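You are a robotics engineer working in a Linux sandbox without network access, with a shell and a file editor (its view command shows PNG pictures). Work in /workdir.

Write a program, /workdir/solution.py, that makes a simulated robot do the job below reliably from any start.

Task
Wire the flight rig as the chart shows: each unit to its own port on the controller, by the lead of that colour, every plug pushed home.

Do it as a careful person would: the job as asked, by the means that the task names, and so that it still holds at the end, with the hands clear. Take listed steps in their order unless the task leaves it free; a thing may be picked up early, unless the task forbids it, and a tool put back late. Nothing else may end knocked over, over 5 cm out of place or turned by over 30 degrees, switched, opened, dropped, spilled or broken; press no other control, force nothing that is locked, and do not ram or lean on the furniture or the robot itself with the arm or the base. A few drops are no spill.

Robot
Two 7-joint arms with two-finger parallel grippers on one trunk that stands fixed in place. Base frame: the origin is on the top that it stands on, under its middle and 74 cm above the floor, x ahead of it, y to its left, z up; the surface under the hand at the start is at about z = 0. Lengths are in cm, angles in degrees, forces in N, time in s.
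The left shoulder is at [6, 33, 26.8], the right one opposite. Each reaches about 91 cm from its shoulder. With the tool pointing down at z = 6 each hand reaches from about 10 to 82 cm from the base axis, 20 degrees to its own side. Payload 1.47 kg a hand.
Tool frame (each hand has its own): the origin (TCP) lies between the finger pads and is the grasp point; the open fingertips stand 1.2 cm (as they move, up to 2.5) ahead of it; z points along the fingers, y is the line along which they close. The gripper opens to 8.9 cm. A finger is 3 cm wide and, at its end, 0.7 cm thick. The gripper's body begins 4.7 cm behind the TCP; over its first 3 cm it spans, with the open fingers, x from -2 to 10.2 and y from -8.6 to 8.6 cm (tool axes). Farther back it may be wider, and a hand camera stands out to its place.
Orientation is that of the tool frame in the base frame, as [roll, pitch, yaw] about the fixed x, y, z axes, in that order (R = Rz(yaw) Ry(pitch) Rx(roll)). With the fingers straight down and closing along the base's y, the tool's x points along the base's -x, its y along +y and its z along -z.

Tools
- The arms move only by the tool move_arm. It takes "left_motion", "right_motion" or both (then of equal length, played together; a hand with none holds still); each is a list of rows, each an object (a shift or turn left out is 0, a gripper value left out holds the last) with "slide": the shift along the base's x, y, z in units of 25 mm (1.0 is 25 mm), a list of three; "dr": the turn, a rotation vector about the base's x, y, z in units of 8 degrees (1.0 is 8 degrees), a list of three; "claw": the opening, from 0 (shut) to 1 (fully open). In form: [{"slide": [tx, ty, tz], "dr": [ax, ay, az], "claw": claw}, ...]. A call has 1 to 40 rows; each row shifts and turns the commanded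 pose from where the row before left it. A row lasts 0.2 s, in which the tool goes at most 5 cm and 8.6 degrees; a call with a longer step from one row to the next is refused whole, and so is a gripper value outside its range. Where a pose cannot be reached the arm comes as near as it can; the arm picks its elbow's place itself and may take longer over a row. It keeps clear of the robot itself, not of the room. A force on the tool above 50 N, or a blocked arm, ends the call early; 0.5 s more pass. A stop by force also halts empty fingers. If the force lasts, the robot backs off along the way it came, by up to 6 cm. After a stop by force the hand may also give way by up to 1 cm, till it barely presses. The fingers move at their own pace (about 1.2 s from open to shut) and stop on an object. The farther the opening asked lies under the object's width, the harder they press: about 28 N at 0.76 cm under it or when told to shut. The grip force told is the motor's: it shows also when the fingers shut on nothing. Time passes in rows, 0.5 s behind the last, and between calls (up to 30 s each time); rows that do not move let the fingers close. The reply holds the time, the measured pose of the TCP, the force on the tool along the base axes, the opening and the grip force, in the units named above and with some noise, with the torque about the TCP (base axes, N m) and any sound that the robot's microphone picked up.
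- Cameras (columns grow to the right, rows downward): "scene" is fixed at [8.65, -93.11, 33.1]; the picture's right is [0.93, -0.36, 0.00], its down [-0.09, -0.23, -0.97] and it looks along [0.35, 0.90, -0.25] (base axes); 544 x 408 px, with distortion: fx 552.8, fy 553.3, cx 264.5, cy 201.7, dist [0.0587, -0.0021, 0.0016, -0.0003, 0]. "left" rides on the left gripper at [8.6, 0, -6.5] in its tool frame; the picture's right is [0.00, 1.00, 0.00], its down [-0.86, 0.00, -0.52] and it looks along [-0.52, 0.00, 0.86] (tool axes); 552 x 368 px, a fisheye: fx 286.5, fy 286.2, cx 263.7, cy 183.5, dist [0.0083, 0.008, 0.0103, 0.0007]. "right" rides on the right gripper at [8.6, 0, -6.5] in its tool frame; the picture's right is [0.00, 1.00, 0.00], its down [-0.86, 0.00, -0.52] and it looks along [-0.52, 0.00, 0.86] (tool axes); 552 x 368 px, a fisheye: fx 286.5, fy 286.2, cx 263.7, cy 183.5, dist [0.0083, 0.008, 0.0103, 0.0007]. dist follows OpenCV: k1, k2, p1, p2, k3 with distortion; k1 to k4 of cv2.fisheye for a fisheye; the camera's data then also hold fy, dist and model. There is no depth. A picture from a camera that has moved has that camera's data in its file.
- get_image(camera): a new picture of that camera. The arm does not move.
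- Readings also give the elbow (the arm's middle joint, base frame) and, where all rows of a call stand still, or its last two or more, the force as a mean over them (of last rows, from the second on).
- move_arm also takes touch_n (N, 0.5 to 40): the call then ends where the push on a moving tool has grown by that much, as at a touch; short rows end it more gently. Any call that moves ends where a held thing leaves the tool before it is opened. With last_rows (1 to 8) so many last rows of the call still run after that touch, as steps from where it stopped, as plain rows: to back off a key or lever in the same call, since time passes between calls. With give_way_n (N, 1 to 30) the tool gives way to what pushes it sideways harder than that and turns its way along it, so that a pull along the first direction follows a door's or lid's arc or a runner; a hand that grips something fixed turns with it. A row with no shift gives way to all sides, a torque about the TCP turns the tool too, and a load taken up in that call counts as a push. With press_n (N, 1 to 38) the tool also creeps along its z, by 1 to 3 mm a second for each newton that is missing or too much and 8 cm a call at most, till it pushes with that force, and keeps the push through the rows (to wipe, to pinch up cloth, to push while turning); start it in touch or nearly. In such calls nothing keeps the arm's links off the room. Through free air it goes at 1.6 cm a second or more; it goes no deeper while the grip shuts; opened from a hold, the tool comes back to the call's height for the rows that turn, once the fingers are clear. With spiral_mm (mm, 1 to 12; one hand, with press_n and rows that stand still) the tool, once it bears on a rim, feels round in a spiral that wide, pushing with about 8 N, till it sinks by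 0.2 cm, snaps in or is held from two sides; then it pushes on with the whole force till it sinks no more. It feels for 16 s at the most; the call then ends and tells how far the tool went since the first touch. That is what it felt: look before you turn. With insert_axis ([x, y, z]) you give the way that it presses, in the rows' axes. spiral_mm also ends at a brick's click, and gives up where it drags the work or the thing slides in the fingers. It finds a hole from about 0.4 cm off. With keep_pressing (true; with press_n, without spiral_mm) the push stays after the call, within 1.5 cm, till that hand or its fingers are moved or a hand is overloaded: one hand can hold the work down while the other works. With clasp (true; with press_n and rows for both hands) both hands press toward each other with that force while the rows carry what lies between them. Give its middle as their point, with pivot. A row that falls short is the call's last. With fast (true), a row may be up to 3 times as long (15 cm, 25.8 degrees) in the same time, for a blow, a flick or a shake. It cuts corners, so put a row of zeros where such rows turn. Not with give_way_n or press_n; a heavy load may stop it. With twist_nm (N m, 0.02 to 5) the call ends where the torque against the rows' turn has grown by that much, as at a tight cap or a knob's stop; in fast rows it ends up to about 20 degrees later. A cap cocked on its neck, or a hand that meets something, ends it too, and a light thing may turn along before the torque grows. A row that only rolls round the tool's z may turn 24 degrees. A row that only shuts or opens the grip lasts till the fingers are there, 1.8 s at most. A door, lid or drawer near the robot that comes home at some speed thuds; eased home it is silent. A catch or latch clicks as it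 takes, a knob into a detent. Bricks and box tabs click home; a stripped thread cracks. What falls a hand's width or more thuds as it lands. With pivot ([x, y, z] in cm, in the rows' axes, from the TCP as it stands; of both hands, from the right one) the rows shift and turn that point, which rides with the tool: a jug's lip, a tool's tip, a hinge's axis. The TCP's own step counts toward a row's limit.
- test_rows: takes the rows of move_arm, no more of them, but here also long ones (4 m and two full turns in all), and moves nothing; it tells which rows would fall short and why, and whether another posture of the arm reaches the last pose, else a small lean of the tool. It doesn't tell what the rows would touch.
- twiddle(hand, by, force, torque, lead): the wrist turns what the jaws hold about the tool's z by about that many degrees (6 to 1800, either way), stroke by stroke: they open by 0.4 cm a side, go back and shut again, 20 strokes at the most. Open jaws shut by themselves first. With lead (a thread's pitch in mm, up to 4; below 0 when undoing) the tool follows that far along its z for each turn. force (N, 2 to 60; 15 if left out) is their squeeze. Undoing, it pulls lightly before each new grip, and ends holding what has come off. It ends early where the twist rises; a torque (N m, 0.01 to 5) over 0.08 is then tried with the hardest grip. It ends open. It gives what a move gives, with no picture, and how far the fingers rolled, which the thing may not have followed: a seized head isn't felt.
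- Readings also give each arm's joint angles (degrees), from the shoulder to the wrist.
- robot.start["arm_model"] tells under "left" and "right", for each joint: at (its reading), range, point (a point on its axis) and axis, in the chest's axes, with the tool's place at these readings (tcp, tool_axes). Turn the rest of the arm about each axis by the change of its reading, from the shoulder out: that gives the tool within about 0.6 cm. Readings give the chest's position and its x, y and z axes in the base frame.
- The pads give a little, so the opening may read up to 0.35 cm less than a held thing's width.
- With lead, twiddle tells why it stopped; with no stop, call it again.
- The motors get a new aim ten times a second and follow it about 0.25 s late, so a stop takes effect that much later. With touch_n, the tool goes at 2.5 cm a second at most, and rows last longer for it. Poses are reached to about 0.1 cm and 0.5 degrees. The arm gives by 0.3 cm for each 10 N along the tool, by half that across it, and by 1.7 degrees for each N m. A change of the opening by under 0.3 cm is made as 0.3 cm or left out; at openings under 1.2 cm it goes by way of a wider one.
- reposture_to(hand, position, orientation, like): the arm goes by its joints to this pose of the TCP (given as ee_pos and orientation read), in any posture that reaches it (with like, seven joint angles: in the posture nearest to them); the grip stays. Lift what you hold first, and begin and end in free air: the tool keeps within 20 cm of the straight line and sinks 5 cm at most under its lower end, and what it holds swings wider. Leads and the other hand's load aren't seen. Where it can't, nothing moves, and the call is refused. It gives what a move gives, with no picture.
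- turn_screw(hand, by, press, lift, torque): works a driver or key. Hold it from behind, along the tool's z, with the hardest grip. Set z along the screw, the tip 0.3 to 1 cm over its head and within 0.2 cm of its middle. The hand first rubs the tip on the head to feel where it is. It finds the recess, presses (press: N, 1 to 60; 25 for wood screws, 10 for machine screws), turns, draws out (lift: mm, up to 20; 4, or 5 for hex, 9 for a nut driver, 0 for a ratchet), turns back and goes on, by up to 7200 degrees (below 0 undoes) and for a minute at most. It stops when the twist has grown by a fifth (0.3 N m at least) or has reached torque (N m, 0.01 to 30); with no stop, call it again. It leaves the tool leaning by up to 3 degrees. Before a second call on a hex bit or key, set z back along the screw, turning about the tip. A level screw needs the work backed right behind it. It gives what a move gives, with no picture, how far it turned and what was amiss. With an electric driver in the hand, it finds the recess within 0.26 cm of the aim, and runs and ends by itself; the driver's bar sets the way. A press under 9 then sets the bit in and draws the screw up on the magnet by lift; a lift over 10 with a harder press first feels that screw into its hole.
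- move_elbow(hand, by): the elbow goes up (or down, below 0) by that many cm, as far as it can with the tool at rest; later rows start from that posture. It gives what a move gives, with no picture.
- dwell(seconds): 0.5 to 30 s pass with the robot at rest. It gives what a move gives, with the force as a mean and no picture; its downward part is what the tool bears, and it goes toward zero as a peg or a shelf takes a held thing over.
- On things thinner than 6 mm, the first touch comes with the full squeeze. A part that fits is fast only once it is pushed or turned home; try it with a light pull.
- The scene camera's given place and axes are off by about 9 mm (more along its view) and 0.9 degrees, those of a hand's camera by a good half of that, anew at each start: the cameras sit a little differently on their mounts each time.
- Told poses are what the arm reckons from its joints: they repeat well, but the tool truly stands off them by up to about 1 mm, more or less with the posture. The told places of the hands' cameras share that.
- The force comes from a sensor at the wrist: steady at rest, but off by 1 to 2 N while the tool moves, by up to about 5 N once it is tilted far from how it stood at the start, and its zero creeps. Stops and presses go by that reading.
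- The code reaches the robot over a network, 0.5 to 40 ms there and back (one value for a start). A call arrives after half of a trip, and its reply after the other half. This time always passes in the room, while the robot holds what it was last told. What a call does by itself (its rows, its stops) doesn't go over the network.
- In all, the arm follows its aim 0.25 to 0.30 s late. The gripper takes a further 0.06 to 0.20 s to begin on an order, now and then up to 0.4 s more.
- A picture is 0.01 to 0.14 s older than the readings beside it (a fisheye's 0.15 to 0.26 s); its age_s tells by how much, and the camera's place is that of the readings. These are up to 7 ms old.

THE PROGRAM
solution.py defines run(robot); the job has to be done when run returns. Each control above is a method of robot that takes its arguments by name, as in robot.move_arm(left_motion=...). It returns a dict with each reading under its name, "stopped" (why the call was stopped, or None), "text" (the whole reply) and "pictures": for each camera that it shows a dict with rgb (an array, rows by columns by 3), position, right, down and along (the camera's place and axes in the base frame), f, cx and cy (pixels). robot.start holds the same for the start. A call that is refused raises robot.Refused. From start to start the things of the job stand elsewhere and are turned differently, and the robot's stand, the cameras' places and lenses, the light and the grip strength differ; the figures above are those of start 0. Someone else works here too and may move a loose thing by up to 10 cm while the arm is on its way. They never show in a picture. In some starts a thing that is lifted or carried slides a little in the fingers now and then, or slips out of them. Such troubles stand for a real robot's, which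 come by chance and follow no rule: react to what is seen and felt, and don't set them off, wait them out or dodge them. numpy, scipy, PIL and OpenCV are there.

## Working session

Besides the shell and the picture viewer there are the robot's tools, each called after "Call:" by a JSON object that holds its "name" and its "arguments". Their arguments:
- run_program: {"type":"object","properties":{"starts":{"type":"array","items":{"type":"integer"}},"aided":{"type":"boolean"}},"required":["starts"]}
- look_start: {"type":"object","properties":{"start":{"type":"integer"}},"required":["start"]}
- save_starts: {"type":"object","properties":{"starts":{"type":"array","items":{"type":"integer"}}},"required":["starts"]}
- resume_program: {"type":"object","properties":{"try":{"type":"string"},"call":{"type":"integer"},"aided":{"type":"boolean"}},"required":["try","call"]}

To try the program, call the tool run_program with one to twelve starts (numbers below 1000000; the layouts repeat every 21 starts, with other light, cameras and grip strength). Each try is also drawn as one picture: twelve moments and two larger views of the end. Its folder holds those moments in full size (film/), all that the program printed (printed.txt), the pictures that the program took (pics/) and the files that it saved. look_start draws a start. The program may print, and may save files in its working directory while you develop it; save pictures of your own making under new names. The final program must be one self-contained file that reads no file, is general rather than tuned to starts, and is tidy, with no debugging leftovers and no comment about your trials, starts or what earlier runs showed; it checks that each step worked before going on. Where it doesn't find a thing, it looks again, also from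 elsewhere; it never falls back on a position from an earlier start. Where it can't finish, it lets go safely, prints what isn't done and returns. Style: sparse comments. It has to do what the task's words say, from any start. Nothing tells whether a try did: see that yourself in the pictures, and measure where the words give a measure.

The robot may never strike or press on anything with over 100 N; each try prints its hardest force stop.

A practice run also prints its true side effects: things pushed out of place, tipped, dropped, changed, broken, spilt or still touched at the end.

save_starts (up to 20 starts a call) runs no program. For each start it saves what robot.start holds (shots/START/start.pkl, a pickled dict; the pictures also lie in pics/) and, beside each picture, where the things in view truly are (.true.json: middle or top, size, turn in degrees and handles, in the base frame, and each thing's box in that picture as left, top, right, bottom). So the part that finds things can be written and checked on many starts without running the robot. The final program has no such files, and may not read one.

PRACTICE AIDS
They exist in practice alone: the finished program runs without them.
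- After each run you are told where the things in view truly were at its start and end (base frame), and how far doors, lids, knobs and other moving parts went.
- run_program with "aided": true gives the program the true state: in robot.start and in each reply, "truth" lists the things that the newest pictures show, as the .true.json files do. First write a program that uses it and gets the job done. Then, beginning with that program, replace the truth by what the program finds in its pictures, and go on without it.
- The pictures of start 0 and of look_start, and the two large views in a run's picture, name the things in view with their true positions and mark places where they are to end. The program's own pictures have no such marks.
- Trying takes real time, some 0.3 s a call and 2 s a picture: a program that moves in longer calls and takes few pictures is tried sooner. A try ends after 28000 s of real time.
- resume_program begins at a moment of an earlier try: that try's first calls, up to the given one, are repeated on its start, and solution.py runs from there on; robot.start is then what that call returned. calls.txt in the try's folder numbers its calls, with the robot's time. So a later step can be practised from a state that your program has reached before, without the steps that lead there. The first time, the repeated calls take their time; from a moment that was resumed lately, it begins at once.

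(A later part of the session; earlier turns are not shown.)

```bash
cd /workdir && ls && wc -l src/*.py harness.py && cat src/a_head.py src/b_view.py src/c_rig.py
```

```text
cv.py
dev.py
e1.py
e2.py
e3.py
e4.py
e5.py
e6.py
explib.py
geo.py
harness.py
kin.py
mk.sh
mont.py
pics
pv.py
runs
shots
solution.py
src
start0
t1.py
t2.py
t3.py
t4.py
t5.py
t6.py
t7.py
t8.py
tr.py
v
   75 src/a_head.py
   76 src/b_view.py
  163 src/c_rig.py
  139 src/d_plug.py
  124 src/e_cords.py
   90 src/f_hand.py
  285 src/g_job.py
   55 harness.py
 1007 total
"""Wires the flight rig: finds the sockets and the plugs with the hand cameras and pushes each plug home.

Lengths are in cm, angles in degrees, forces in N.
"""
from collections import Counter, namedtuple
from functools import cached_property

import cv2
import numpy as np
from scipy import ndimage
from scipy.optimize import least_squares
from scipy.spatial.transform import Rotation

UP = np.array([0.0, 0.0, 1.0])
TOOL_DOWN = np.diag([-1.0, 1.0, -1.0])
CAMERA_AT = np.array([8.6, 0.0, -6.5])
FULL_OPENING = 8.9
FINGERTIPS = 2.54  # ahead of the TCP, with the fingers nearly shut
GRIP_BACK = 1.9  # from the front of a plug's body to the TCP
TRAVEL_HEIGHT = 12.0
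CARRY_HEIGHT = 9.6
NEAREST = 20.0  # the least x at which the hands have room to work
# Wrist over, elbow a little inward: the last joint stays mid-range and the elbow keeps off the walls.
POSTURE = [118.0, 25.0, -127.0, 127.0, -158.0, -71.0, -16.0]

HUES = {"red": -1.0, "orange": 24.0, "yellow": 50.0, "green": 135.0, "blue": 222.0}

Kind = namedtuple("Kind", "round width height tip tip_width tip_height")
BARREL = Kind(True, 1.3, 1.3, 0.9, 0.55, 0.55)
JACK = Kind(True, 1.3, 1.3, 1.4, 0.35, 0.35)
FLAT = Kind(False, 1.7, 1.1, 0.9, 1.2, 0.45)
BLOCK = Kind(False, 1.6, 1.3, 1.3, 1.17, 0.8)
BODY = 2.8
RELIEF = 0.9
RELIEF_RADIUS = 0.31
CORD_RADIUS = 0.19
CORD_LENGTH = 38.0

# Sockets from left to right: name, row of the chart, kind, rough offset from the controller's middle.
Socket = namedtuple("Socket", "name row kind offset")
SOCKETS = [
    Socket("battery", 0, BARREL, 25.35), Socket("receiver", 1, JACK, 15.3),
    Socket("POWER", 0, BARREL, 7.6), Socket("RADIO", 1, JACK, 3.8), Socket("AIR", 2, FLAT, 0.0),
    Socket("AIL", 3, BLOCK, -3.8), Socket("ELEV", 4, BLOCK, -7.6),
    Socket("airspeed", 2, FLAT, -14.7), Socket("aileron", 3, BLOCK, -23.2), Socket("elevator", 4, BLOCK, -31.7),
]
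SOCKET_HEIGHT = 4.5
BOARD_TOP, BOARD_LIP, BOARD_END, UNIT_TOP = 1.2, 0.4, 5.7, 7.5


class Setback(Exception):
    """A step that didn't work."""


def heading(yaw):
    return np.array([np.cos(np.radians(yaw)), np.sin(np.radians(yaw)), 0.0])


def frame(yaw=0.0, pitch=0.0, roll=0.0):
    """Axes ahead, left and up; a positive pitch raises the first."""
    return Rotation.from_euler("ZYX", [yaw, -pitch, roll], degrees=True).as_matrix()


def tool(yaw=0.0, tilt=0.0, roll=0.0):
    return frame(yaw, tilt, roll) @ TOOL_DOWN


def wrap(angle):
    return (angle + 180.0) % 360.0 - 180.0




def bearing(direction):
    return np.degrees(np.arctan2(direction[1], direction[0]))
class View:
    """A fisheye picture; mount is the correction (shift, turn) of its camera, in the camera's axes."""

    def __init__(self, picture, mount):
        self.rgb = picture["rgb"]
        self.mount = mount
        self.focal = np.array([picture["f"], picture["fy"]], float)
        self.centre = np.array([picture["cx"], picture["cy"]], float)
        self.dist = np.array(picture["dist"], float)
        self.told_at = np.array(picture["position"], float)
        u, _, vt = np.linalg.svd(np.array([picture["right"], picture["down"], picture["along"]], float).T)
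        self.told_axes = u @ vt

    def pose(self, mount=None):
        mount = self.mount if mount is None else mount
        return self.told_at + self.told_axes @ mount[:3], self.told_axes @ Rotation.from_rotvec(mount[3:]).as_matrix()

    def _stretch(self, angle):
        k, a = self.dist, angle * angle
        return 1 + a * (k[0] + a * (k[1] + a * (k[2] + a * k[3])))

    def project(self, points, mount=None):
        at, axes = self.pose(mount)
        q = (np.asarray(points) - at) @ axes
        r = np.hypot(q[..., 0], q[..., 1]) + 1e-9
        angle = np.arctan2(r, q[..., 2])
        return q[..., :2] * (angle * self._stretch(angle) / r)[..., None] * self.focal + self.centre

    def rays(self, pixels):
        xy = (np.asarray(pixels, float) - self.centre) / self.focal
        r = np.linalg.norm(xy, axis=-1) + 1e-9
        angle = r
        for _ in range(8):
            angle = r / self._stretch(angle)
        return np.concatenate([xy * (np.sin(angle) / r)[..., None], np.cos(angle)[..., None]], -1) @ self.pose()[1].T

    def on_level(self, pixels, z):
        at, rays = self.pose()[0], self.rays(pixels)
        return at + rays * ((z - at[2]) / np.minimum(rays[..., 2], -1e-3))[..., None]

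    def shows(self, pixels, margin=2):
        h, w = self.rgb.shape[:2]
        u, v = pixels[..., 0], pixels[..., 1]
        return (u >= margin) & (u <= w - 1 - margin) & (v >= margin) & (v <= h - 1 - margin)

    def sample(self, image, points):
        pixels = self.project(points).astype(np.float32)
        return cv2.remap(image, pixels[..., 0], pixels[..., 1], cv2.INTER_LINEAR), self.shows(pixels)

    @cached_property
    def cover(self):
        """For each lead's colour, the share of every pixel that it covers."""
        rgb = cv2.GaussianBlur(self.rgb.astype(np.float32), (0, 0), 0.6)
        upper = rgb[:len(rgb) // 2:3, ::3].reshape(-1, 3)
        light = upper.max(axis=1)
        table = np.median(upper[(np.ptp(upper, axis=1) < 0.45 * light) & (light >= np.percentile(light, 30))], axis=0)
        hue, saturation, value = cv2.split(cv2.cvtColor(rgb / table, cv2.COLOR_RGB2HSV))
        off = np.abs(wrap(hue - np.array(list(HUES.values()), np.float32)[:, None, None]))
        vivid = (saturation > 0.42) & (saturation * value > 0.07) & (off.min(axis=0) < 25)
        vivid = cv2.morphologyEx(vivid.astype(np.uint8), cv2.MORPH_OPEN, np.ones((2, 2), np.uint8)) > 0
        nearest, window, cover = off.argmin(axis=0), np.ones((5, 5), np.uint8), {}
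        for n, colour in enumerate(HUES):
            core = vivid & (nearest == n)
            tint = saturation * value * np.cos(np.radians(np.minimum(off[n], 90))) * (core | ~vivid)
            high, low = cv2.dilate(tint * core, window), cv2.erode(tint, window)
            share = np.clip((tint - low) / np.maximum(high - low, 0.03), 0, 1) * (high > 0)
            cover[colour] = np.maximum(share, cv2.erode(core.astype(np.uint8), window[:3, :3])).astype(np.float32)
        return cover


def grid(origin, across, down, half_width, half_height, step):
    a = np.arange(-round(half_width / step), round(half_width / step) + 1) * step
    b = np.arange(-round(half_height / step), round(half_height / step) + 1) * step
    return origin + a[None, :, None] * across + b[:, None, None] * down


class Rig:
    """The row of sockets: its middle, the way the plugs go in, and each socket's offset along the row."""

    def __init__(self, middle, yaw, offsets=None):
        self.middle, self.yaw = np.array(middle, float), float(yaw)
        self.offsets = np.array([s.offset for s in SOCKETS]) if offsets is None else np.array(offsets)
        self.axes = frame(self.yaw)
        self.ahead, self.left = self.axes[:, 0], self.axes[:, 1]
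        self.sockets = self.middle + self.offsets[:, None] * self.left

    def local(self, points):
        """Depth behind the faces, offset along the row, and height above the table."""
        return (np.asarray(points) - self.middle * [1, 1, 0]) @ self.axes

    def place(self, depth, offset, height):
        return self.middle * [1, 1, 0] + self.axes @ [depth, offset, height]

    def holds(self, points, margin=0.0):
        """Whether points lie in the board or in the row of units on it."""
        depth, offset, height = np.moveaxis(self.local(points), -1, 0)
        along = (offset > self.offsets[-1] - BOARD_END - margin) & (offset < self.offsets[0] + BOARD_END + margin)
        return along & np.where(height < BOARD_TOP + margin, depth > -BOARD_LIP - margin,
                                (depth > -margin) & (height < UNIT_TOP + margin))

    def hides(self, view):
        """The pixels that show the rig, or what stands behind it, rather than the table."""
        rows, cols = view.rgb.shape[:2]
        pixels = np.mgrid[1:cols:3, 1:rows:3].T
        table, at = view.on_level(pixels, 0.0), view.pose()[0]
        hidden = self.local(table)[..., 0] > 11
        for z in np.arange(0.6, UNIT_TOP, 0.55):
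            hidden |= self.holds(table + (at - table) * z / at[2])
        return np.kron(hidden, np.ones((3, 3), bool))[:rows, :cols]

    def edges(self):
        """Points along the top edges of the board and of the units."""
        right, left = self.offsets[-1] - BOARD_END, self.offsets[0] + BOARD_END
        points = []
        for front, height in ((-BOARD_LIP, BOARD_TOP), (0.0, UNIT_TOP), (2.0, 2 * UNIT_TOP)):
            points += [(front, offset, height) for offset in np.arange(right, left, 0.4)]
            points += [(depth, end, height) for depth in np.arange(front, 12, 0.4) for end in (right, left)]
        return self.place(0, 0, 0) + np.array(points) @ self.axes.T


def dark_spots(view, points, step):
    """Dark patches that stand alone on an even ground, in the plane sampled by points: (pixel, width, height)."""
    value, seen = view.sample(view.rgb.max(axis=2).astype(np.float32), points)
    value = cv2.GaussianBlur(value, (0, 0), 0.04 / step)
    size = 2 * int(0.65 / step) + 1
    ground = cv2.morphologyEx(value, cv2.MORPH_CLOSE, np.ones((size, size), np.uint8))
    labels, _ = ndimage.label(value < 0.7 * ground)
    near, far, spots = int(round(0.2 / step)), int(round(0.42 / step)), []
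    for n, (rows, cols) in enumerate(ndimage.find_objects(labels), 1):
        r0, r1, c0, c1 = rows.start - far, rows.stop + far, cols.start - far, cols.stop + far
        width, height = (cols.stop - cols.start) * step, (rows.stop - rows.start) * step
        if min(r0, c0) < 0 or r1 > value.shape[0] or c1 > value.shape[1] or not seen[r0:r1, c0:c1].all():
            continue
        if not (0.2 < width < 2.2 and 0.2 < height < 1.6):
            continue
        patch, inside = value[r0:r1, c0:c1], labels[r0:r1, c0:c1] == n
        distance = ndimage.distance_transform_edt(~inside)
        ring = patch[(distance > near) & (distance <= far)]
        low, face = np.percentile(ring, [2, 50])
        dark = np.percentile(patch[inside], 30)
        if dark > 0.72 * face or face - low > 0.4 * (face - dark) or inside.sum() * step ** 2 < 0.6 * width * height:
            continue
        weight = np.clip(((face - patch) / (face - dark) - 0.25) / 0.4, 0, 1) * (distance <= near)
        where = np.indices(patch.shape).reshape(2, -1).T * step
        spread = np.sqrt(12 * np.diag(np.cov(where.T, aweights=weight.ravel())))
        centre = np.tensordot(weight, points[r0:r1, c0:c1], 2) / weight.sum()
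        spots.append((view.project(centre), spread[1], spread[0]))
    return spots


def size_error(kind, width, height):
    shrink = 0.87 if kind.round else 1.0
    return max(abs(np.log(width / (shrink * (kind.tip_width + 0.12)))),
               abs(np.log(height / (shrink * (kind.tip_height + 0.12)))))


def find_rig(views):
    """The rough place of the row of sockets, from their pattern; None where it doesn't show."""
    places, misfit = [], []
    for view in views:
        at, axes = view.pose()
        ahead = heading(bearing(axes[:, 2]))
        origin = at * [1, 1, 0] + 22 * ahead + SOCKET_HEIGHT * UP
        for pixel, width, height in dark_spots(view, grid(origin, np.cross(ahead, UP), -UP, 34, 9, 0.05), 0.05):
            place = view.on_level(pixel, SOCKET_HEIGHT)
            scale = (place - at) @ ahead / 22
            places.append(place)
            misfit.append([size_error(s.kind, width * scale, height * scale) for s in SOCKETS])
    if len(places) < 6:
        return None
    places, alike = np.array(places), np.exp(-(np.array(misfit) / 0.4) ** 2)
    offsets = np.array([s.offset for s in SOCKETS])
    best = (5.0, None)
    for yaw in np.arange(-30.0, 30.1, 1.0):
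        local = places @ frame(yaw)
        middles = local[:, None, :2] - offsets[None, :, None] * [0, 1]
        for guess in middles[alike > 0.3]:
            weight = alike * np.exp(-0.5 * (((middles - guess) / [1.0, 0.9]) ** 2).sum(-1))
            score = weight.max(axis=0).sum()
            if score > best[0]:
                middle = np.tensordot(weight, middles, 2) / weight.sum()
                best = (score, Rig(frame(yaw) @ [*middle, SOCKET_HEIGHT], yaw))
    return best[1]


def spot_socket(view, rig, index, reach):
    """The pixel of a socket's middle, if it shows within reach of where it is expected."""
    place, kind = rig.sockets[index], SOCKETS[index].kind
    sight = place - view.pose()[0]
    distance = np.linalg.norm(sight)
    if distance > 32 or sight @ rig.ahead < 0.42 * distance or not view.shows(view.project(place)):
        return None
    found = []
    for pixel, width, height in dark_spots(view, grid(place, -rig.left, -UP, 1.4 + reach, 1.2 + reach, 0.03), 0.03):
        ray = view.rays(pixel)
        miss = np.linalg.norm(ray * (sight @ rig.ahead) / (ray @ rig.ahead) - sight)
        if miss < reach and size_error(kind, width, height) < (0.45 if kind.round else 0.25):
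            found.append((miss, pixel))
    return min(found, key=lambda f: f[0])[1] if found else None


def adjust(rig, mounts, sightings):
    """Fits the rig and the cameras' mounts (changed in place) to sightings (hand, view, sockets, pixels).

    Returns the rig and the misses in pixels.
    """
    hands = list(mounts)
    rough = np.array([s.offset for s in SOCKETS])

    def unpack(x):
        return Rig(x[:3], x[3], x[4:14]), dict(zip(hands, x[14:].reshape(-1, 6)))

    def misses(x):
        row, mount = unpack(x)
        return np.concatenate([view.project(row.sockets[which], mount[hand]) - pixels
                               for hand, view, which, pixels in sightings])

    def cost(x):
        prior = [(x[4:14] - rough) / 0.5, (x[14:].reshape(-1, 6) / ([0.6] * 3 + [0.015] * 3)).ravel()]
        return np.concatenate([misses(x).ravel() / 0.7, *prior])

    start = np.concatenate([rig.middle, [rig.yaw], rig.offsets, *mounts.values()])
    x = least_squares(cost, start, loss="soft_l1", x_scale="jac").x
    rig, fitted = unpack(x)
    for hand in hands:
        mounts[hand][:] = fitted[hand]
    return rig, np.linalg.norm(misses(x), axis=1)


def sight_sockets(rig, views, reach):
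    sightings = []
    for hand, view in views:
        pixels = {i: spot_socket(view, rig, i, reach) for i in range(len(SOCKETS))}
        which = [i for i, pixel in pixels.items() if pixel is not None]
        if which:
            sightings.append((hand, view, which, np.array([pixels[i] for i in which])))
    return sightings
```

```bash
cd /workdir && cat src/d_plug.py src/e_cords.py
```

```text
def ring(x, radius, count=16):
    angle = np.arange(count) * 2 * np.pi / count
    return np.stack([np.full(count, x), radius * np.cos(angle), radius * np.sin(angle)], -1)


class Plug:
    """A plug: the middle of its body's front face, and its axes ahead, left and up."""

    def __init__(self, colour, kind, at, axes):
        self.colour, self.kind, self.at, self.axes = colour, kind, np.array(at, float), axes
        self.ahead = axes[:, 0]
        self.middle = self.at - BODY / 2 * self.ahead
        self.yaw = bearing(self.ahead)
        self.pitch = np.degrees(np.arcsin(np.clip(self.ahead[2], -1, 1)))

    def moved(self, change):
        """Shifted along its own axes, and turned about its middle by roll, pitch and yaw."""
        axes = self.axes @ frame(*change[:2:-1])
        return Plug(self.colour, self.kind, self.middle + self.axes @ change[:3] + BODY / 2 * axes[:, 0], axes)

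    def carried(self, at, axes):
        """Taken from the frame with this origin and these axes into the one they are given in."""
        return Plug(self.colour, self.kind, at + axes @ self.at, axes @ self.axes)

    def within(self, at, axes):
        return self.carried(-axes.T @ at, axes.T)

    def bulk(self):
        """Points on the plug's top, from its front to the end of the strain relief."""
        half = self.kind.width / 2
        points = [(x, y, self.kind.height / 2 - CORD_RADIUS) for x in np.linspace(-BODY, 0, 8) for y in (-half, 0, half)]
        return self.at + np.array(points + [(-BODY - RELIEF, 0, 0)]) @ self.axes.T

    def parts(self):
        """The corners of the body, the strain relief and the start of the cord."""
        kind, neck = self.kind, -BODY - RELIEF
        if kind.round:
            body = np.concatenate([ring(0, kind.width / 2), ring(-BODY, kind.width / 2)])
        else:
            body = np.array([[x, y * kind.width / 2, z * kind.height / 2]
                             for x in (0, -BODY) for y in (-1, 1) for z in (-1, 1)])
        relief = np.concatenate([ring(-BODY, RELIEF_RADIUS, 8), ring(neck, RELIEF_RADIUS, 8)])
        cord = np.concatenate([ring(neck, CORD_RADIUS, 8), ring(neck - 1.2, CORD_RADIUS, 8)])
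        return [self.at + part @ self.axes.T for part in (body, relief, cord)]

    def inset(self, view, pixels):
        """How far pixels lie inside the plug's outline."""
        inset = -np.inf
        for part in self.parts():
            corners = view.project(part)
            corners = corners[cv2.convexHull(corners.astype(np.float32), returnPoints=False)[:, 0]]
            edges = np.roll(corners, -1, axis=0) - corners
            inward = edges[:, ::-1] * [-1, 1] / (np.linalg.norm(edges, axis=1, keepdims=True) + 1e-9)
            inset = np.maximum(inset, (inward @ pixels.T - (inward * corners).sum(axis=1)[:, None]).min(axis=0))
        return inset


def patch_round(view, plug, margin):
    """The pixels on and near a plug that nothing of another colour hides, and its colour's cover of them."""
    at = view.pose()[0]
    reach = margin * view.focal[0] / np.linalg.norm(plug.middle - at)
    corners = view.project(np.concatenate(plug.parts()))
    limit = np.array(view.rgb.shape[1::-1])
    (u0, v0), (u1, v1) = np.clip([corners.min(axis=0) - reach, corners.max(axis=0) + reach], 0, limit).astype(int)
    pixels = np.mgrid[u0:u1, v0:v1].reshape(2, -1).T
    if len(pixels):
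        neck, end = view.project(plug.at - np.outer([BODY + RELIEF, BODY + RELIEF + 0.8], plug.ahead))
        pixels = pixels[(plug.inset(view, pixels) > -reach) & ((pixels - end) @ (neck - end) > 0)]
    cover = {colour: share[pixels[:, 1], pixels[:, 0]] for colour, share in view.cover.items()}
    own = cover.pop(plug.colour)
    free = sum(cover.values()) < np.maximum(own, 0.3)
    return pixels[free].astype(float), own[free]


def fit_plug(views, plug, leeway, margins=(0.7, 0.3)):
    """Fits a plug's outline to its colour in the views; leeway is the spread of each part of Plug.moved.

    Returns the plug and the overlap of the two, from 0 to 1.
    """
    leeway = np.array(leeway, float)
    basis = np.diag(leeway)[:, leeway > 0]
    x = np.zeros(basis.shape[1])
    for margin in margins:
        patches = [(view, *patch_round(view, plug.moved(basis @ x), margin)) for view in views]
        patches = [patch for patch in patches if len(patch[1]) > 30]
        if not patches:
            return plug, 0.0
        seen = np.concatenate([cover for _, _, cover in patches])

        def drawn(x):
            guess = plug.moved(basis @ x)
            return np.concatenate([np.clip(0.5 + guess.inset(view, pixels) / 2.4, 0, 1) for view, pixels, _ in patches])

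        x = least_squares(lambda x: np.concatenate([drawn(x) - seen, 0.5 * x]), x,
                          jac=lambda x: slopes(drawn, x), max_nfev=14, xtol=1e-3, ftol=1e-4).x
    outline = drawn(x)
    return plug.moved(basis @ x), np.minimum(outline, seen).sum() / max(np.maximum(outline, seen).sum(), 1.0)


def slopes(drawn, x, step=0.01):
    here = drawn(x)
    return np.concatenate([np.stack([(drawn(x + step * e) - here) / step for e in np.eye(len(x))], -1),
                           0.5 * np.eye(len(x))])


def spot_plugs(view, rig, kinds, known=()):
    """The plugs of these colours that lie on the table in a view, other than the known ones."""
    step, at = 0.1, view.pose()[0]
    points = grid(np.array([at[0] + 8, at[1], 0.7]), np.array([0, 1.0, 0]), np.array([1.0, 0, 0]), 30, 22, step)
    shown, plugs = ~rig.hides(view), []
    for colour, kind in kinds.items():
        cover, seen = view.sample(view.cover[colour] * shown, points)
        thickness = cv2.distanceTransform(((cover > 0.5) & seen).astype(np.uint8), cv2.DIST_L2, 5) * step
        labels, count = ndimage.label(thickness > 0.47)
        for n in range(1, count + 1):
            middle = np.average(points[labels == n], axis=0, weights=thickness[labels == n] - 0.45)
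            middle[2] = kind.height / 2
            pixel = view.project(middle)
            if not view.shows(pixel, 14) or any(p.colour == colour and p.inset(view, pixel[None])[0] > -2 for p in known):
                continue
            plug, overlap = settle_plug(view, colour, kind, middle)
            if overlap > 0.62 and all(np.linalg.norm(plug.middle - other.middle) > 1.0 for other in plugs):
                plugs.append(plug)
    return plugs


def settle_plug(view, colour, kind, middle):
    """The best fit of a plug that lies flat about this place, whichever way it points."""
    guesses = [Plug(colour, kind, middle + BODY / 2 * heading(yaw), frame(yaw)) for yaw in range(0, 360, 15)]
    scores = []
    for guess in guesses:
        pixels, cover = patch_round(view, guess, 0.25)
        inside = guess.inset(view, pixels) > 0
        scores.append((cover * inside).sum() / max(np.maximum(cover, inside).sum(), 1.0))
    best = int(np.argmax(scores))
    fits = [fit_plug([view], guesses[n], [1, 1, 0, 0, 0, 20]) for n in (best, (best + 12) % 24)]
    return max(fits, key=lambda fit: fit[1])


def locate_cords(views, rig, centre, reach=13.0, step=0.2):
    """For each colour, points on the middle height of whatever the views together show of it near centre."""
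    heights = np.arange(-0.6, 6.1, step)
    level = grid(centre * [1, 1, 0], np.array([0, 1.0, 0]), np.array([1.0, 0, 0]), reach, reach, step)
    points = (level + heights[:, None, None, None] * UP).astype(np.float32).reshape(-1, level.shape[1], 3)
    total, count, empty = 0.0, 0, False
    for view in views:
        layers = [cv2.GaussianBlur(share, (0, 0), 1.2) for share in view.cover.values()]
        sampled, seen = view.sample(np.dstack(layers + [rig.hides(view).astype(np.float32)]), points)
        seen &= sampled[..., -1] < 0.5
        cover = sampled[..., :-1] * seen[..., None]
        total, count = total + cover, count + (cover > 0.3)
        empty = empty | (seen & (cover.sum(axis=-1) < 0.3))
    score = (total * (count >= 2) * ~empty[..., None]).reshape(len(heights), *level.shape[:2], -1)
    cords = {}
    for n, colour in enumerate(HUES):
        best = score[..., n].max(axis=0)
        weight = np.maximum(score[..., n] - 0.85 * best, 0)[:, best > 1.1]
        height = heights @ weight / weight.sum(axis=0)
        cords[colour] = level[best > 1.1] + np.maximum(height, CORD_RADIUS)[:, None] * UP
    return cords


def follow_cord(plug, points, length=12.0, step=0.5):
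    """The course of a plug's own cord, from the strain relief on."""
    course, way = [plug.at - (BODY + RELIEF) * plug.ahead], -plug.ahead * [1, 1, 0]
    while len(course) * step < length:
        offsets = (points - course[-1]) * [1, 1, 0]
        distance = np.linalg.norm(offsets, axis=1) + 1e-9
        onward = offsets @ way > 0.8 * distance * np.linalg.norm(way)
        for reach in (0.9, 1.6, 2.4):
            near = onward & (distance > reach - 0.5) & (distance < reach)
            if near.sum() >= 2:
                break
        else:
            break
        shift = points[near].mean(axis=0) - course[-1]
        way = 0.5 * way + 0.5 * shift * [1, 1, 0] / np.linalg.norm(shift[:2])
        course.append(course[-1] + shift * step / np.linalg.norm(shift[:2]))
    return np.array(course)


def apart_from(points, others, distance):
    if not len(points):
        return points
    return points[np.linalg.norm(points[:, None] - others[None], axis=-1).min(axis=1) > distance]


def hanging_cord(first, second):
    """The likely course of a cord between two plugs."""
    start, end = (plug.at - (BODY + RELIEF) * plug.ahead for plug in (first, second))
    t = np.linspace(0, 1, 50)[:, None]
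    for handle in np.arange(2.0, 30.0):
        course = ((1 - t) ** 3 * start + 3 * (1 - t) ** 2 * t * (start - handle * first.ahead)
                  + 3 * (1 - t) * t ** 2 * (end - handle * second.ahead) + t ** 3 * end)
        if np.linalg.norm(np.diff(course, axis=0), axis=1).sum() > CORD_LENGTH:
            break
    course[:, 2] = 1.5
    return course


class Grip(namedtuple("Grip", "at yaw opening")):
    """A grasp from straight above: the TCP's place, the heading and the opening on the way down."""

    def clearance(self, points):
        """The least gap between the hand, with the space that its fingers close over, and any of the points."""
        x, y, z = ((points - self.at) @ frame(self.yaw)).T
        rise = z + CORD_RADIUS + FINGERTIPS
        half_width = self.opening / 2 + np.interp(rise, [1.5, 1.9, 4.0, 4.6, 6.0, 7.2], [0.8, 1.6, 1.7, 2.2, 3.7, 4.2])
        front = np.interp(rise, [1.5, 1.9, 6.0, 7.2, 10.0], [1.2, 1.5, 1.5, 2.0, 4.5])
        back = np.where(rise > 6.6, 10.5, front)
        gap = np.maximum(np.maximum(x - front, -x - back), np.abs(y) - half_width)
        return gap[rise > 0].min(initial=9.0)


def body_grip(plug, back=GRIP_BACK, lift=0.12, slack=1.0):
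    """A grasp of a plug's body, with the fingertips this far above its underside."""
    at = plug.at - back * plug.ahead + (FINGERTIPS + lift - plug.kind.height / 2) * UP
    return Grip(at, plug.yaw, plug.kind.width + slack)


def lying_on(plug, points):
    """The points that lie across a plug's body or tip."""
    x, y, z = ((points - plug.at) @ plug.axes).T
    return points[(x > -BODY) & (x < plug.kind.tip + 0.1) & (np.abs(y) < plug.kind.width / 2 + 0.9) & (z > 0.1)]


def plan_grip(plug, obstacles):
    """A clear grasp that is firm enough to push the plug home, or None."""
    over_cords = 0.45 if plug.kind.round else 0.5
    options = [(cost + more + extra, body_grip(plug, back, lift, slack))
               for cost, back in ((0, GRIP_BACK), (0.1, GRIP_BACK + 0.4), (0.1, GRIP_BACK - 0.35), (0.25, GRIP_BACK + 0.8))
               for more, lift in ((0, 0.12), (0.3, over_cords))
               for extra, slack in ((0, 1.0), (0.1, 0.6))]
    rated = [(min(grip.clearance(obstacles), 0.5) - cost, n) for n, (cost, grip) in enumerate(options)
             if grip.clearance(obstacles) > 0.1]
    return options[max(rated)[1]][1] if rated else None


def plan_tug(plug, course, obstacles, rig, least):
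    """For a plug that can't be grasped as it lies: a grasp further back on its lead, and the shift that frees it."""
    grips = [body_grip(plug, back, 0.12, 0.7) for back in (GRIP_BACK, 2.7, 3.4)]
    for n in range(3, len(course) - 1):
        at = course[n] + (FINGERTIPS - min(course[n][2] - 0.07, 0.6)) * UP
        grips.append(Grip(at, bearing(course[max(n - 2, 0)] - course[min(n + 2, len(course) - 1)]), 1.3))
    rated = [(min(grip.clearance(obstacles), 0.4) - 0.015 * n, n) for n, grip in enumerate(grips)]
    grip = grips[max(rated)[1]]
    if grip.clearance(obstacles) < -0.3:
        raise Setback("no room to take hold of the %s lead" % plug.colour)
    flat = Plug(plug.colour, plug.kind, plug.at * [1, 1, 0] + plug.kind.height / 2 * UP, frame(plug.yaw))
    raised, best = obstacles[obstacles[:, 2] > 2.5], None
    for distance in np.arange(least, least + 7.1, 1.0):
        for angle in range(-60, 61, 15):
            shift = -distance * heading(plug.yaw + angle)
            way = min(grip._replace(at=grip.at + share * shift + UP).clearance(raised) for share in (0.25, 0.5, 0.75, 1))
            end = body_grip(flat.carried(shift, np.eye(3)), lift=0.45)
            room = min(end.clearance(obstacles), end._replace(at=end.at - 0.4 * UP).clearance(obstacles) + 0.8, 1.5)
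            score = room + 3 * min(way, 0) - 0.06 * distance - 0.008 * abs(angle)
            score -= max(0.0, NEAREST - (grip.at + shift)[0]) + 5 * rig.holds(end.at * [1, 1, 0], 1.0)
            if best is None or score > best[0]:
                best = (score, shift)
    return grip, best[1]
```

```bash
cd /workdir && cat src/f_hand.py src/g_job.py
```

```text
class Hand:
    """One arm with its gripper and camera; readings is the newest reply, shared by both hands."""

    def __init__(self, robot, name, readings):
        self.robot, self.name, self.readings = robot, name, readings
        self.side = 1 if name == "left" else -1
        self.mount = np.zeros(6)
        self.rest = np.array([31.0, 28.0 * self.side, 25.0])

    def read(self, what):
        return np.array(self.readings["%s_%s" % (self.name, what)], float)

    @property
    def at(self):
        return self.read("ee_pos")

    @property
    def axes(self):
        return Rotation.from_euler("xyz", self.read("orientation"), degrees=True).as_matrix()

    def heard(self):
        return any(word in line for line in self.readings["text"].splitlines() if line.startswith("heard")
                   for word in ("snap", "click"))

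    def look(self):
        return View(self.robot.get_image(camera=self.name)["pictures"][self.name], self.mount)

    def turn_to(self, axes):
        return Rotation.from_matrix(axes @ self.axes.T).as_rotvec(degrees=True)

    def play(self, shift=(0, 0, 0), turn=(0, 0, 0), rows=1, still=2, opening=None, **options):
        """One call of even rows and then still ones; whether it ran to its end."""
        row = {"slide": (np.array(shift) / rows / 2.5).tolist(), "dr": (np.array(turn) / rows / 8.0).tolist()}
        if opening is not None:
            row["claw"] = float(np.clip(opening / FULL_OPENING, 0, 1))
        motion = [row] * rows + [{"slide": [0, 0, 0]}] * still
        self.readings.update(self.robot.move_arm(**{self.name + "_motion": motion}, **options))
        return not self.readings["stopped"]

    def reach(self, at, axes=None, speed=11.0, within=0.4, **options):
        """Goes in a straight line; whether it got there."""
        axes = self.axes if axes is None else axes
        for _ in range(5):
            shift, turn = at - self.at, self.turn_to(axes)
            rows = max(1, int(np.ceil(max(np.linalg.norm(shift) / (0.2 * speed), np.linalg.norm(turn) / 5.0))))
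            share = min(1.0, 36 / rows)
            if not self.play(shift * share, turn * share, min(rows, 36), **options):
                return False
            if np.abs(at - self.at).max() < within and np.linalg.norm(self.turn_to(axes)) < 0.3 + 5 * within:
                return True
        return np.abs(at - self.at).max() < 3 * within and np.linalg.norm(self.turn_to(axes)) < 2.0

    def go(self, at, axes=None, **options):
        if not self.reach(at, axes, **options):
            raise Setback("the %s hand didn't get there: %s" % (self.name, self.readings["stopped"] or "out of reach"))

    def set_fingers(self, opening):
        change = abs(opening - self.read("width"))
        self.play(opening=opening, still=3 + int(change / 1.4))

    def rise(self, height=TRAVEL_HEIGHT):
        if self.at[2] < height - 1:
            self.reach(self.at * [1, 1, 0] + height * UP, speed=6.0)

    def travel(self, at, axes, **options):
        """Goes there over the top of the rig; whether it got there."""
        self.rise()
        if at[2] < TRAVEL_HEIGHT - 1:
            return (self.reach(at * [1, 1, 0] + TRAVEL_HEIGHT * UP, axes, **options)
                    and self.reach(at, axes, speed=5.0))
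        return self.reach(at, axes, **options)

    def look_from(self, at, axes):
        self.travel(np.array(at, float), axes, opening=FULL_OPENING, within=1.0)
        return self.look()

    def park(self):
        """Goes out of the other hand's way, and back into its working posture."""
        if np.linalg.norm(self.at - self.rest) > 1.5:
            self.travel(self.rest, tool(), within=1.0)
        for lower in (0.0, 3.0, 6.0):
            if np.abs(self.read("joint angles") - POSTURE).max() < 30:
                break
            try:
                self.readings.update(self.robot.reposture_to(
                    hand=self.name, position=(self.rest - lower * UP).tolist(), orientation=[180, 0, 180], like=POSTURE))
            except self.robot.Refused:
                continue


class Job:
    def __init__(self, robot):
        readings = dict(robot.start)
        self.hands = [Hand(robot, name, readings) for name in ("left", "right")]
        self.rig, self.colours, self.kinds = None, [], {}
        self.home = set()
        self.loose = []
        self.setbacks = Counter()

    def use(self, y):
        """The hand for work at this y, with the other one out of its way."""
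        hand, other = self.hands if y > 0 else self.hands[::-1]
        other.park()
        return hand

    def seated(self, index):
        colour = self.colours[SOCKETS[index].row]
        return Plug(colour, self.kinds[colour], self.rig.sockets[index], self.rig.axes)

    def open_sockets(self, colour):
        return [i for i, socket in enumerate(SOCKETS) if self.colours[socket.row] == colour and i not in self.home]

    def measure_rig(self):
        """Finds the row of sockets, and corrects both cameras' mounts by it."""
        views = []
        for x, y, z, yaw in ((32, 14, 17, 0), (27, 24, 20, -10), (36, 6, 16, 10)):
            for hand in self.hands:
                views.append((hand.name, self.use(hand.side).look_from([x, hand.side * y, z], tool(hand.side * yaw, 22))))
            self.rig = find_rig([view for _, view in views])
            if self.rig is not None:
                break
        else:
            raise Setback("the sockets don't show")
        for hand in self.hands[::-1]:
            middle = (7.0 if hand.side > 0 else -15.0)
            for yaw, tilt, roll, offset, elevation in ((0, 25, 0, 10, 29), (30, 22, 0, 0, 42), (0, 22, 22, -4, 42),
                                                       (-30, 22, 0, 0, 42), (0, 22, -22, 4, 42), (0, 25, 0, -8, 29),
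                                                       (0, 0, 0, -4, 42), (0, 0, 0, 8, 42)):
                axes = tool(self.rig.yaw + yaw, tilt, roll)
                target = self.rig.place(0, middle + hand.side * offset, SOCKET_HEIGHT)
                camera = target - 18 * frame(self.rig.yaw + yaw, -elevation)[:, 0]
                views.append((hand.name, self.use(hand.side).look_from(camera - axes @ CAMERA_AT, axes)))
        for reach in (1.8, 0.8, 0.4):
            sightings = sight_sockets(self.rig, views, reach)
            if len(sightings) < 8:
                raise Setback("too few sockets show")
            self.rig, misses = adjust(self.rig, {hand.name: hand.mount for hand in self.hands}, sightings)
        if np.median(misses) > 1.5 or any(sum(name == hand.name for name, *_ in sightings) < 4 for hand in self.hands):
            raise Setback("the views of the sockets don't agree")
        trace("rig", self.rig.middle, self.rig.yaw, self.rig.offsets, np.median(misses), len(misses))

    def read_chart(self):
        self.colours = ["red", "yellow", "blue", "green", "orange"]
        self.kinds = {self.colours[socket.row]: socket.kind for socket in SOCKETS}

    def note(self, view):
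        """Takes the loose plugs in a view into the list, in place of older sightings."""
        kinds = {colour: kind for colour, kind in self.kinds.items() if self.open_sockets(colour)}
        at = view.pose()[0]
        seen = [plug for plug in spot_plugs(view, self.rig, kinds, [self.seated(i) for i in self.home])
                if np.linalg.norm((plug.middle - at)[:2]) < 1.2 * at[2]]
        older = [old for old in self.loose
                 if all(new.colour != old.colour or np.linalg.norm(new.middle - old.middle) > 2.0 for new in seen)]
        self.loose = [plug for colour in kinds
                      for plug in [p for p in seen + older if p.colour == colour][:len(self.open_sockets(colour))]]

    def locate(self, near):
        """Looks over the table, first near this place, till every loose plug is accounted for."""
        def spread(depth, offsets):
            return sorted((self.rig.place(depth, offset, 19.0) for offset in offsets), key=lambda p: abs(p[1] - near[1]))

        for at in spread(-8, (33, 11, -11, -33)) + spread(-17, (22, 0, -22, -48)) + spread(-4, (42, 0, -48)):
            if len(self.loose) + len(self.home) == len(SOCKETS):
                break
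            self.note(self.use(at[1]).look_from(at, tool(self.rig.yaw, -8)))

    def choose(self):
        """The plug and socket to take next: the pair whose cord will be least in the way of the others."""
        moves = []
        for colour in self.colours:
            sockets = self.open_sockets(colour)
            plugs = sorted((p for p in self.loose if p.colour == colour), key=lambda p: -p.middle @ self.rig.left)
            if len(plugs) == 1:
                sockets = [min(sockets, key=lambda i: np.linalg.norm(self.rig.sockets[i] - plugs[0].at))]
            fixed = [self.seated(i) for i in self.home if self.colours[SOCKETS[i].row] == colour]
            for plug, index in zip(plugs, sockets):
                moves.append((plug, index, ([p for p in plugs if p is not plug] + fixed + [plug])[0]))
        harm, own = np.zeros((len(moves), len(moves))), np.zeros(len(moves))
        for n, (plug, index, mate) in enumerate(moves):
            seated = self.seated(index)
            cord = hanging_cord(seated, mate)
            for m, (other, _, _) in enumerate(moves):
                if m != n:
                    harm[n, m] = 3.0 * (body_grip(other).clearance(self.stub(index)) < 0.5)
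                if other.colour != plug.colour:
                    harm[n, m] += np.clip(1 - body_grip(other).clearance(cord) / 3.5, 0, 1)
            crosses = ((plug.at - mate.at) @ self.rig.left) * ((seated.at - mate.at) @ self.rig.left) < 0
            own[n] = 1.0 * crosses + 0.7 * self.setbacks[index] - 0.2 * (len(self.open_sockets(plug.colour)) == 1)
        return moves[int(np.argmin(own + harm.sum(axis=1) - 0.3 * harm.sum(axis=0)))][:2]

    def stub(self, index):
        """Points on a seated plug and on the stiff start of its cord."""
        plug = self.seated(index)
        back = BODY + RELIEF + np.arange(0.5, 3.1, 0.5)
        return np.concatenate([plug.bulk(), plug.at - np.outer(back, plug.ahead)])

    def survey(self, hand, rough):
        """Looks at a plug from three sides: its pose, the course of its cord, and all that the hand must keep off."""
        depth, offset, _ = self.rig.local(rough.middle)
        back = max(depth - 13, self.rig.local([NEAREST, rough.middle[1], 0])[0] - 1)
        back = min(back, -15.0)
        views = []
        for camera in ((back, offset + 8), (back, offset - 8), (min(max(depth - 3, back + 8), -7.5), offset)):
            tilt = np.clip(np.degrees(np.arctan2(depth - camera[0], 19.5)) - 33, -22, 0)
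            axes = tool(self.rig.yaw, tilt)
            views.append(hand.look_from(self.rig.place(camera[0], min(camera[1], 48), 20.0) - axes @ CAMERA_AT, axes))
        self.loose = [plug for plug in self.loose if plug is not rough]
        self.note(views[-1])
        near = [p for p in self.loose if p.colour == rough.colour and np.linalg.norm(p.middle - rough.middle) < 3.0]
        start = min(near, key=lambda p: np.linalg.norm(p.middle - rough.middle), default=rough)
        plug, overlap = fit_plug(views, start, [1, 1, 0.5, 0 if rough.kind.round else 15, 8, 15], (1.0, 0.5, 0.3))
        trace("survey", plug.colour, plug.middle, plug.yaw, plug.pitch, plug.axes[2, 1] * 57, overlap, plug=plug)
        if overlap < 0.6:
            raise Setback("the %s plug isn't where it was" % rough.colour)
        if abs(plug.middle[2] - plug.kind.height / 2) < 0.25 and abs(plug.pitch) < 5:
            flat = Plug(plug.colour, plug.kind, plug.at * [1, 1, 0] + plug.kind.height / 2 * UP, frame(plug.yaw))
            plug = fit_plug(views, flat, [1, 1, 0, 0, 0, 10], (0.3,))[0]
        cords = locate_cords(views, self.rig, plug.middle)
        course = follow_cord(plug, cords[plug.colour])
        own = cords.pop(plug.colour)
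        x, y, _ = ((own - plug.middle) @ plug.axes).T
        own = own[(np.abs(x) > BODY / 2 + 0.6) | (np.abs(y) > plug.kind.width / 2 + 0.45)]
        line = np.concatenate([plug.at - np.outer([BODY, BODY + RELIEF / 2], plug.ahead), course])
        own = own[np.linalg.norm((own[:, None] - line[None])[..., :2], axis=-1).min(axis=1, initial=9) > 0.65]
        cords[plug.colour] = own
        obstacles = np.concatenate([*cords.values(), self.rig.edges(), *[self.stub(i) for i in self.home]])
        trace("cloud", None, cloud=(plug, course, obstacles))
        return plug, course, obstacles, [colour for colour, points in cords.items() if len(lying_on(plug, points)) > 3]

    def take(self, hand, plug, grip):
        """Grasps a plug by its body; returns it in the tool's frame."""
        if not hand.travel(grip.at + 2.2 * UP, tool(grip.yaw), opening=grip.opening):
            raise Setback("the %s plug is out of reach" % plug.colour)
        closer, overlap = fit_plug([hand.look()], plug, [0.5, 0.5, 0, 0, 0, 5])
        trace("hover", closer.middle - plug.middle, closer.yaw - plug.yaw, overlap, plug=closer)
        if overlap < 0.6 or np.linalg.norm(closer.middle - plug.middle) > 0.8:
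            raise Setback("the %s plug has moved" % plug.colour)
        at = closer.at + frame(closer.yaw - plug.yaw) @ (grip.at - plug.at)
        hand.go(at + 1.6 * UP, tool(closer.yaw), within=0.12)
        hand.go(at, tool(closer.yaw), speed=2.0, within=0.05, touch_n=5)
        hand.set_fingers(0.0)
        trace("grip", hand.read("width"), hand.read("grip_force"), hand.at - at)
        if abs(hand.read("width") - plug.kind.width) > 0.16:
            raise Setback("the fingers didn't close on the %s plug alone" % plug.colour)
        held = closer.within(hand.at, hand.axes)
        return Plug(plug.colour, plug.kind, held.at * [1, 0, 1], TOOL_DOWN @ frame(0, closer.pitch))

    def see_held(self, hand, held):
        """Where the camera sees a plug in the fingers, in the tool's frame."""
        plug, overlap = fit_plug([hand.look()], held.carried(hand.at, hand.axes), [0.6, 0.2, 0.4, 0, 8, 2], (0.9, 0.5, 0.3))
        trace("held", plug.within(hand.at, hand.axes).middle - held.middle, plug.pitch, overlap, plug=plug)
        trace("kin", plug=held.carried(hand.at, hand.axes))
        return plug.within(hand.at, hand.axes), overlap

    def aim(self, held, index, gap):
        """The tool's pose that holds a plug square to its socket, with this gap before the face."""
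        axes = self.rig.axes @ held.axes.T
        return self.rig.sockets[index] - gap * self.rig.ahead - axes @ held.at, axes

    def gap(self, hand, held, index):
        return (self.rig.sockets[index] - held.carried(hand.at, hand.axes).at) @ self.rig.ahead

    def carry(self, hand, held, index):
        at, axes = self.aim(held, index, held.kind.tip + 1.2)
        depth, offset, _ = self.rig.local(hand.at)
        hand.go(self.rig.place(depth, offset, CARRY_HEIGHT), speed=5.0, within=1.0)
        if depth > -4.0:
            hand.go(self.rig.place(-5.0, offset, CARRY_HEIGHT), speed=6.0, within=1.0)
        hand.go(at * [1, 1, 0] + CARRY_HEIGHT * UP, axes, speed=6.0, within=1.0)
        hand.go(at, axes, speed=3.0, within=0.3)

    def push(self, hand, held, index):
        """Pushes a plug in, giving way sideways; whether it went home."""
        axes, tip = self.aim(held, index, 0.0)[1], held.kind.tip
        zero, felt_round, start = hand.read("contact_force"), False, hand.at
        for _ in range(40):
            force = self.rig.axes.T @ (hand.read("contact_force") - zero)
            gap = self.gap(hand, held, index)
            trace("push", gap, force, hand.at - start, hand.heard())
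            if hand.heard() and gap < 0.5 * tip:
                return True
            if -force[0] > 8 and gap > tip - 0.3 and not felt_round:
                felt_round = True
                hand.play(-0.1 * self.rig.ahead)
                hand.play(rows=1, still=11, press_n=10, insert_axis=self.rig.ahead.tolist(), spiral_mm=5)
                trace("spiral", hand.readings["text"][-300:])
                continue
            if -force[0] > (12 if gap > tip - 0.3 else 32):
                return gap < 0.15
            if gap < -0.6 or hand.read("width") < held.kind.width - 0.4:
                return False
            shift = [0.22 if -force[0] < 3 else 0.12, *np.clip(0.025 * force[1:], -0.15, 0.15)]
            hand.play(self.rig.axes @ shift, 0.7 * hand.turn_to(axes))
        return False

    def let_go(self, hand):
        hand.set_fingers(hand.read("width") + 0.9)
        hand.rise()

    def seat_error(self, view, index):
        """How far a plug stands out of its socket; None where it doesn't show there."""
        plug, overlap = fit_plug([view], self.seated(index), [0.7, 0.15, 0, 0, 0, 2])
        trace("seat", SOCKETS[index].name, self.rig.local(plug.at)[0], overlap, plug=plug)
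        return -self.rig.local(plug.at)[0] if overlap > 0.55 else None

    def tug(self, hand, plug, course, obstacles, least):
        """Draws a plug by its lead to where it can be grasped."""
        grip, shift = plan_tug(plug, course, obstacles, self.rig, least)
        trace("tug", grip, grip.clearance(obstacles), shift)
        if not hand.travel(grip.at + 2.0 * UP, tool(grip.yaw), opening=grip.opening):
            raise Setback("the %s lead is out of reach" % plug.colour)
        hand.reach(grip.at, speed=2.0, within=0.06, touch_n=4)
        hand.set_fingers(0.0)
        trace("tug width", hand.read("width"))
        if hand.reach(hand.at + 0.5 * UP, speed=2.0, touch_n=8):
            hand.reach(hand.at + shift, speed=2.5, touch_n=8)
        self.let_go(hand)

    def connect(self, rough, index):
        hand = self.use(rough.middle[1] + self.rig.sockets[index][1])
        try:
            plug, course, obstacles, covering = self.survey(hand, rough)
            grip = plan_grip(plug, obstacles) if abs(plug.pitch) < 15 and not covering else None
            trace("plan", SOCKETS[index].name, grip, body_grip(plug).clearance(obstacles), covering)
            if grip is None:
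                self.setbacks[index] += 1
                if plug.colour in covering and self.setbacks[index] == 1:
                    self.setbacks[index] += 3
                    return
                self.tug(hand, plug, course, obstacles, min(2.0 + self.setbacks[index], 6.0))
                return
            held = self.take(hand, plug, grip)
            place = hand.at, hand.axes
            first, _ = self.see_held(hand, held)
            self.carry(hand, held, index)
            now, overlap = self.see_held(hand, held)
            hand.go(*self.aim(held, index, held.kind.tip + 0.35), speed=2.0, within=0.04)
            if self.push(hand, held, index):
                self.let_go(hand)
                self.home.add(index)
                self.seat_error(hand.look(), index)
                return
            hand.reach(hand.at - (held.kind.tip + 0.6) * self.rig.ahead, speed=2.0)
            hand.reach(hand.at * [1, 1, 0] + CARRY_HEIGHT * UP, speed=4.0)
            hand.reach(place[0] * [1, 1, 0] + CARRY_HEIGHT * UP, place[1], speed=6.0)
            hand.reach(place[0] + 0.1 * UP, speed=2.5, touch_n=4)
            raise Setback("the %s plug didn't go into %s" % (plug.colour, SOCKETS[index].name))
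        except Setback as setback:
            print(setback)
            self.setbacks[index] += 1
            self.let_go(hand)
        finally:
            self.loose = [plug for plug in self.loose if plug.colour != rough.colour]

    def work(self):
        for hand in self.hands:
            hand.park()
        self.measure_rig()
        self.read_chart()
        near = self.rig.sockets[0]
        for _ in range(17):
            self.locate(near)
            if not self.loose:
                break
            plug, index = self.choose()
            self.connect(plug, index)
            near = plug.middle
        for hand in self.hands:
            hand.park()


def run(robot):
    Job(robot).work()
```

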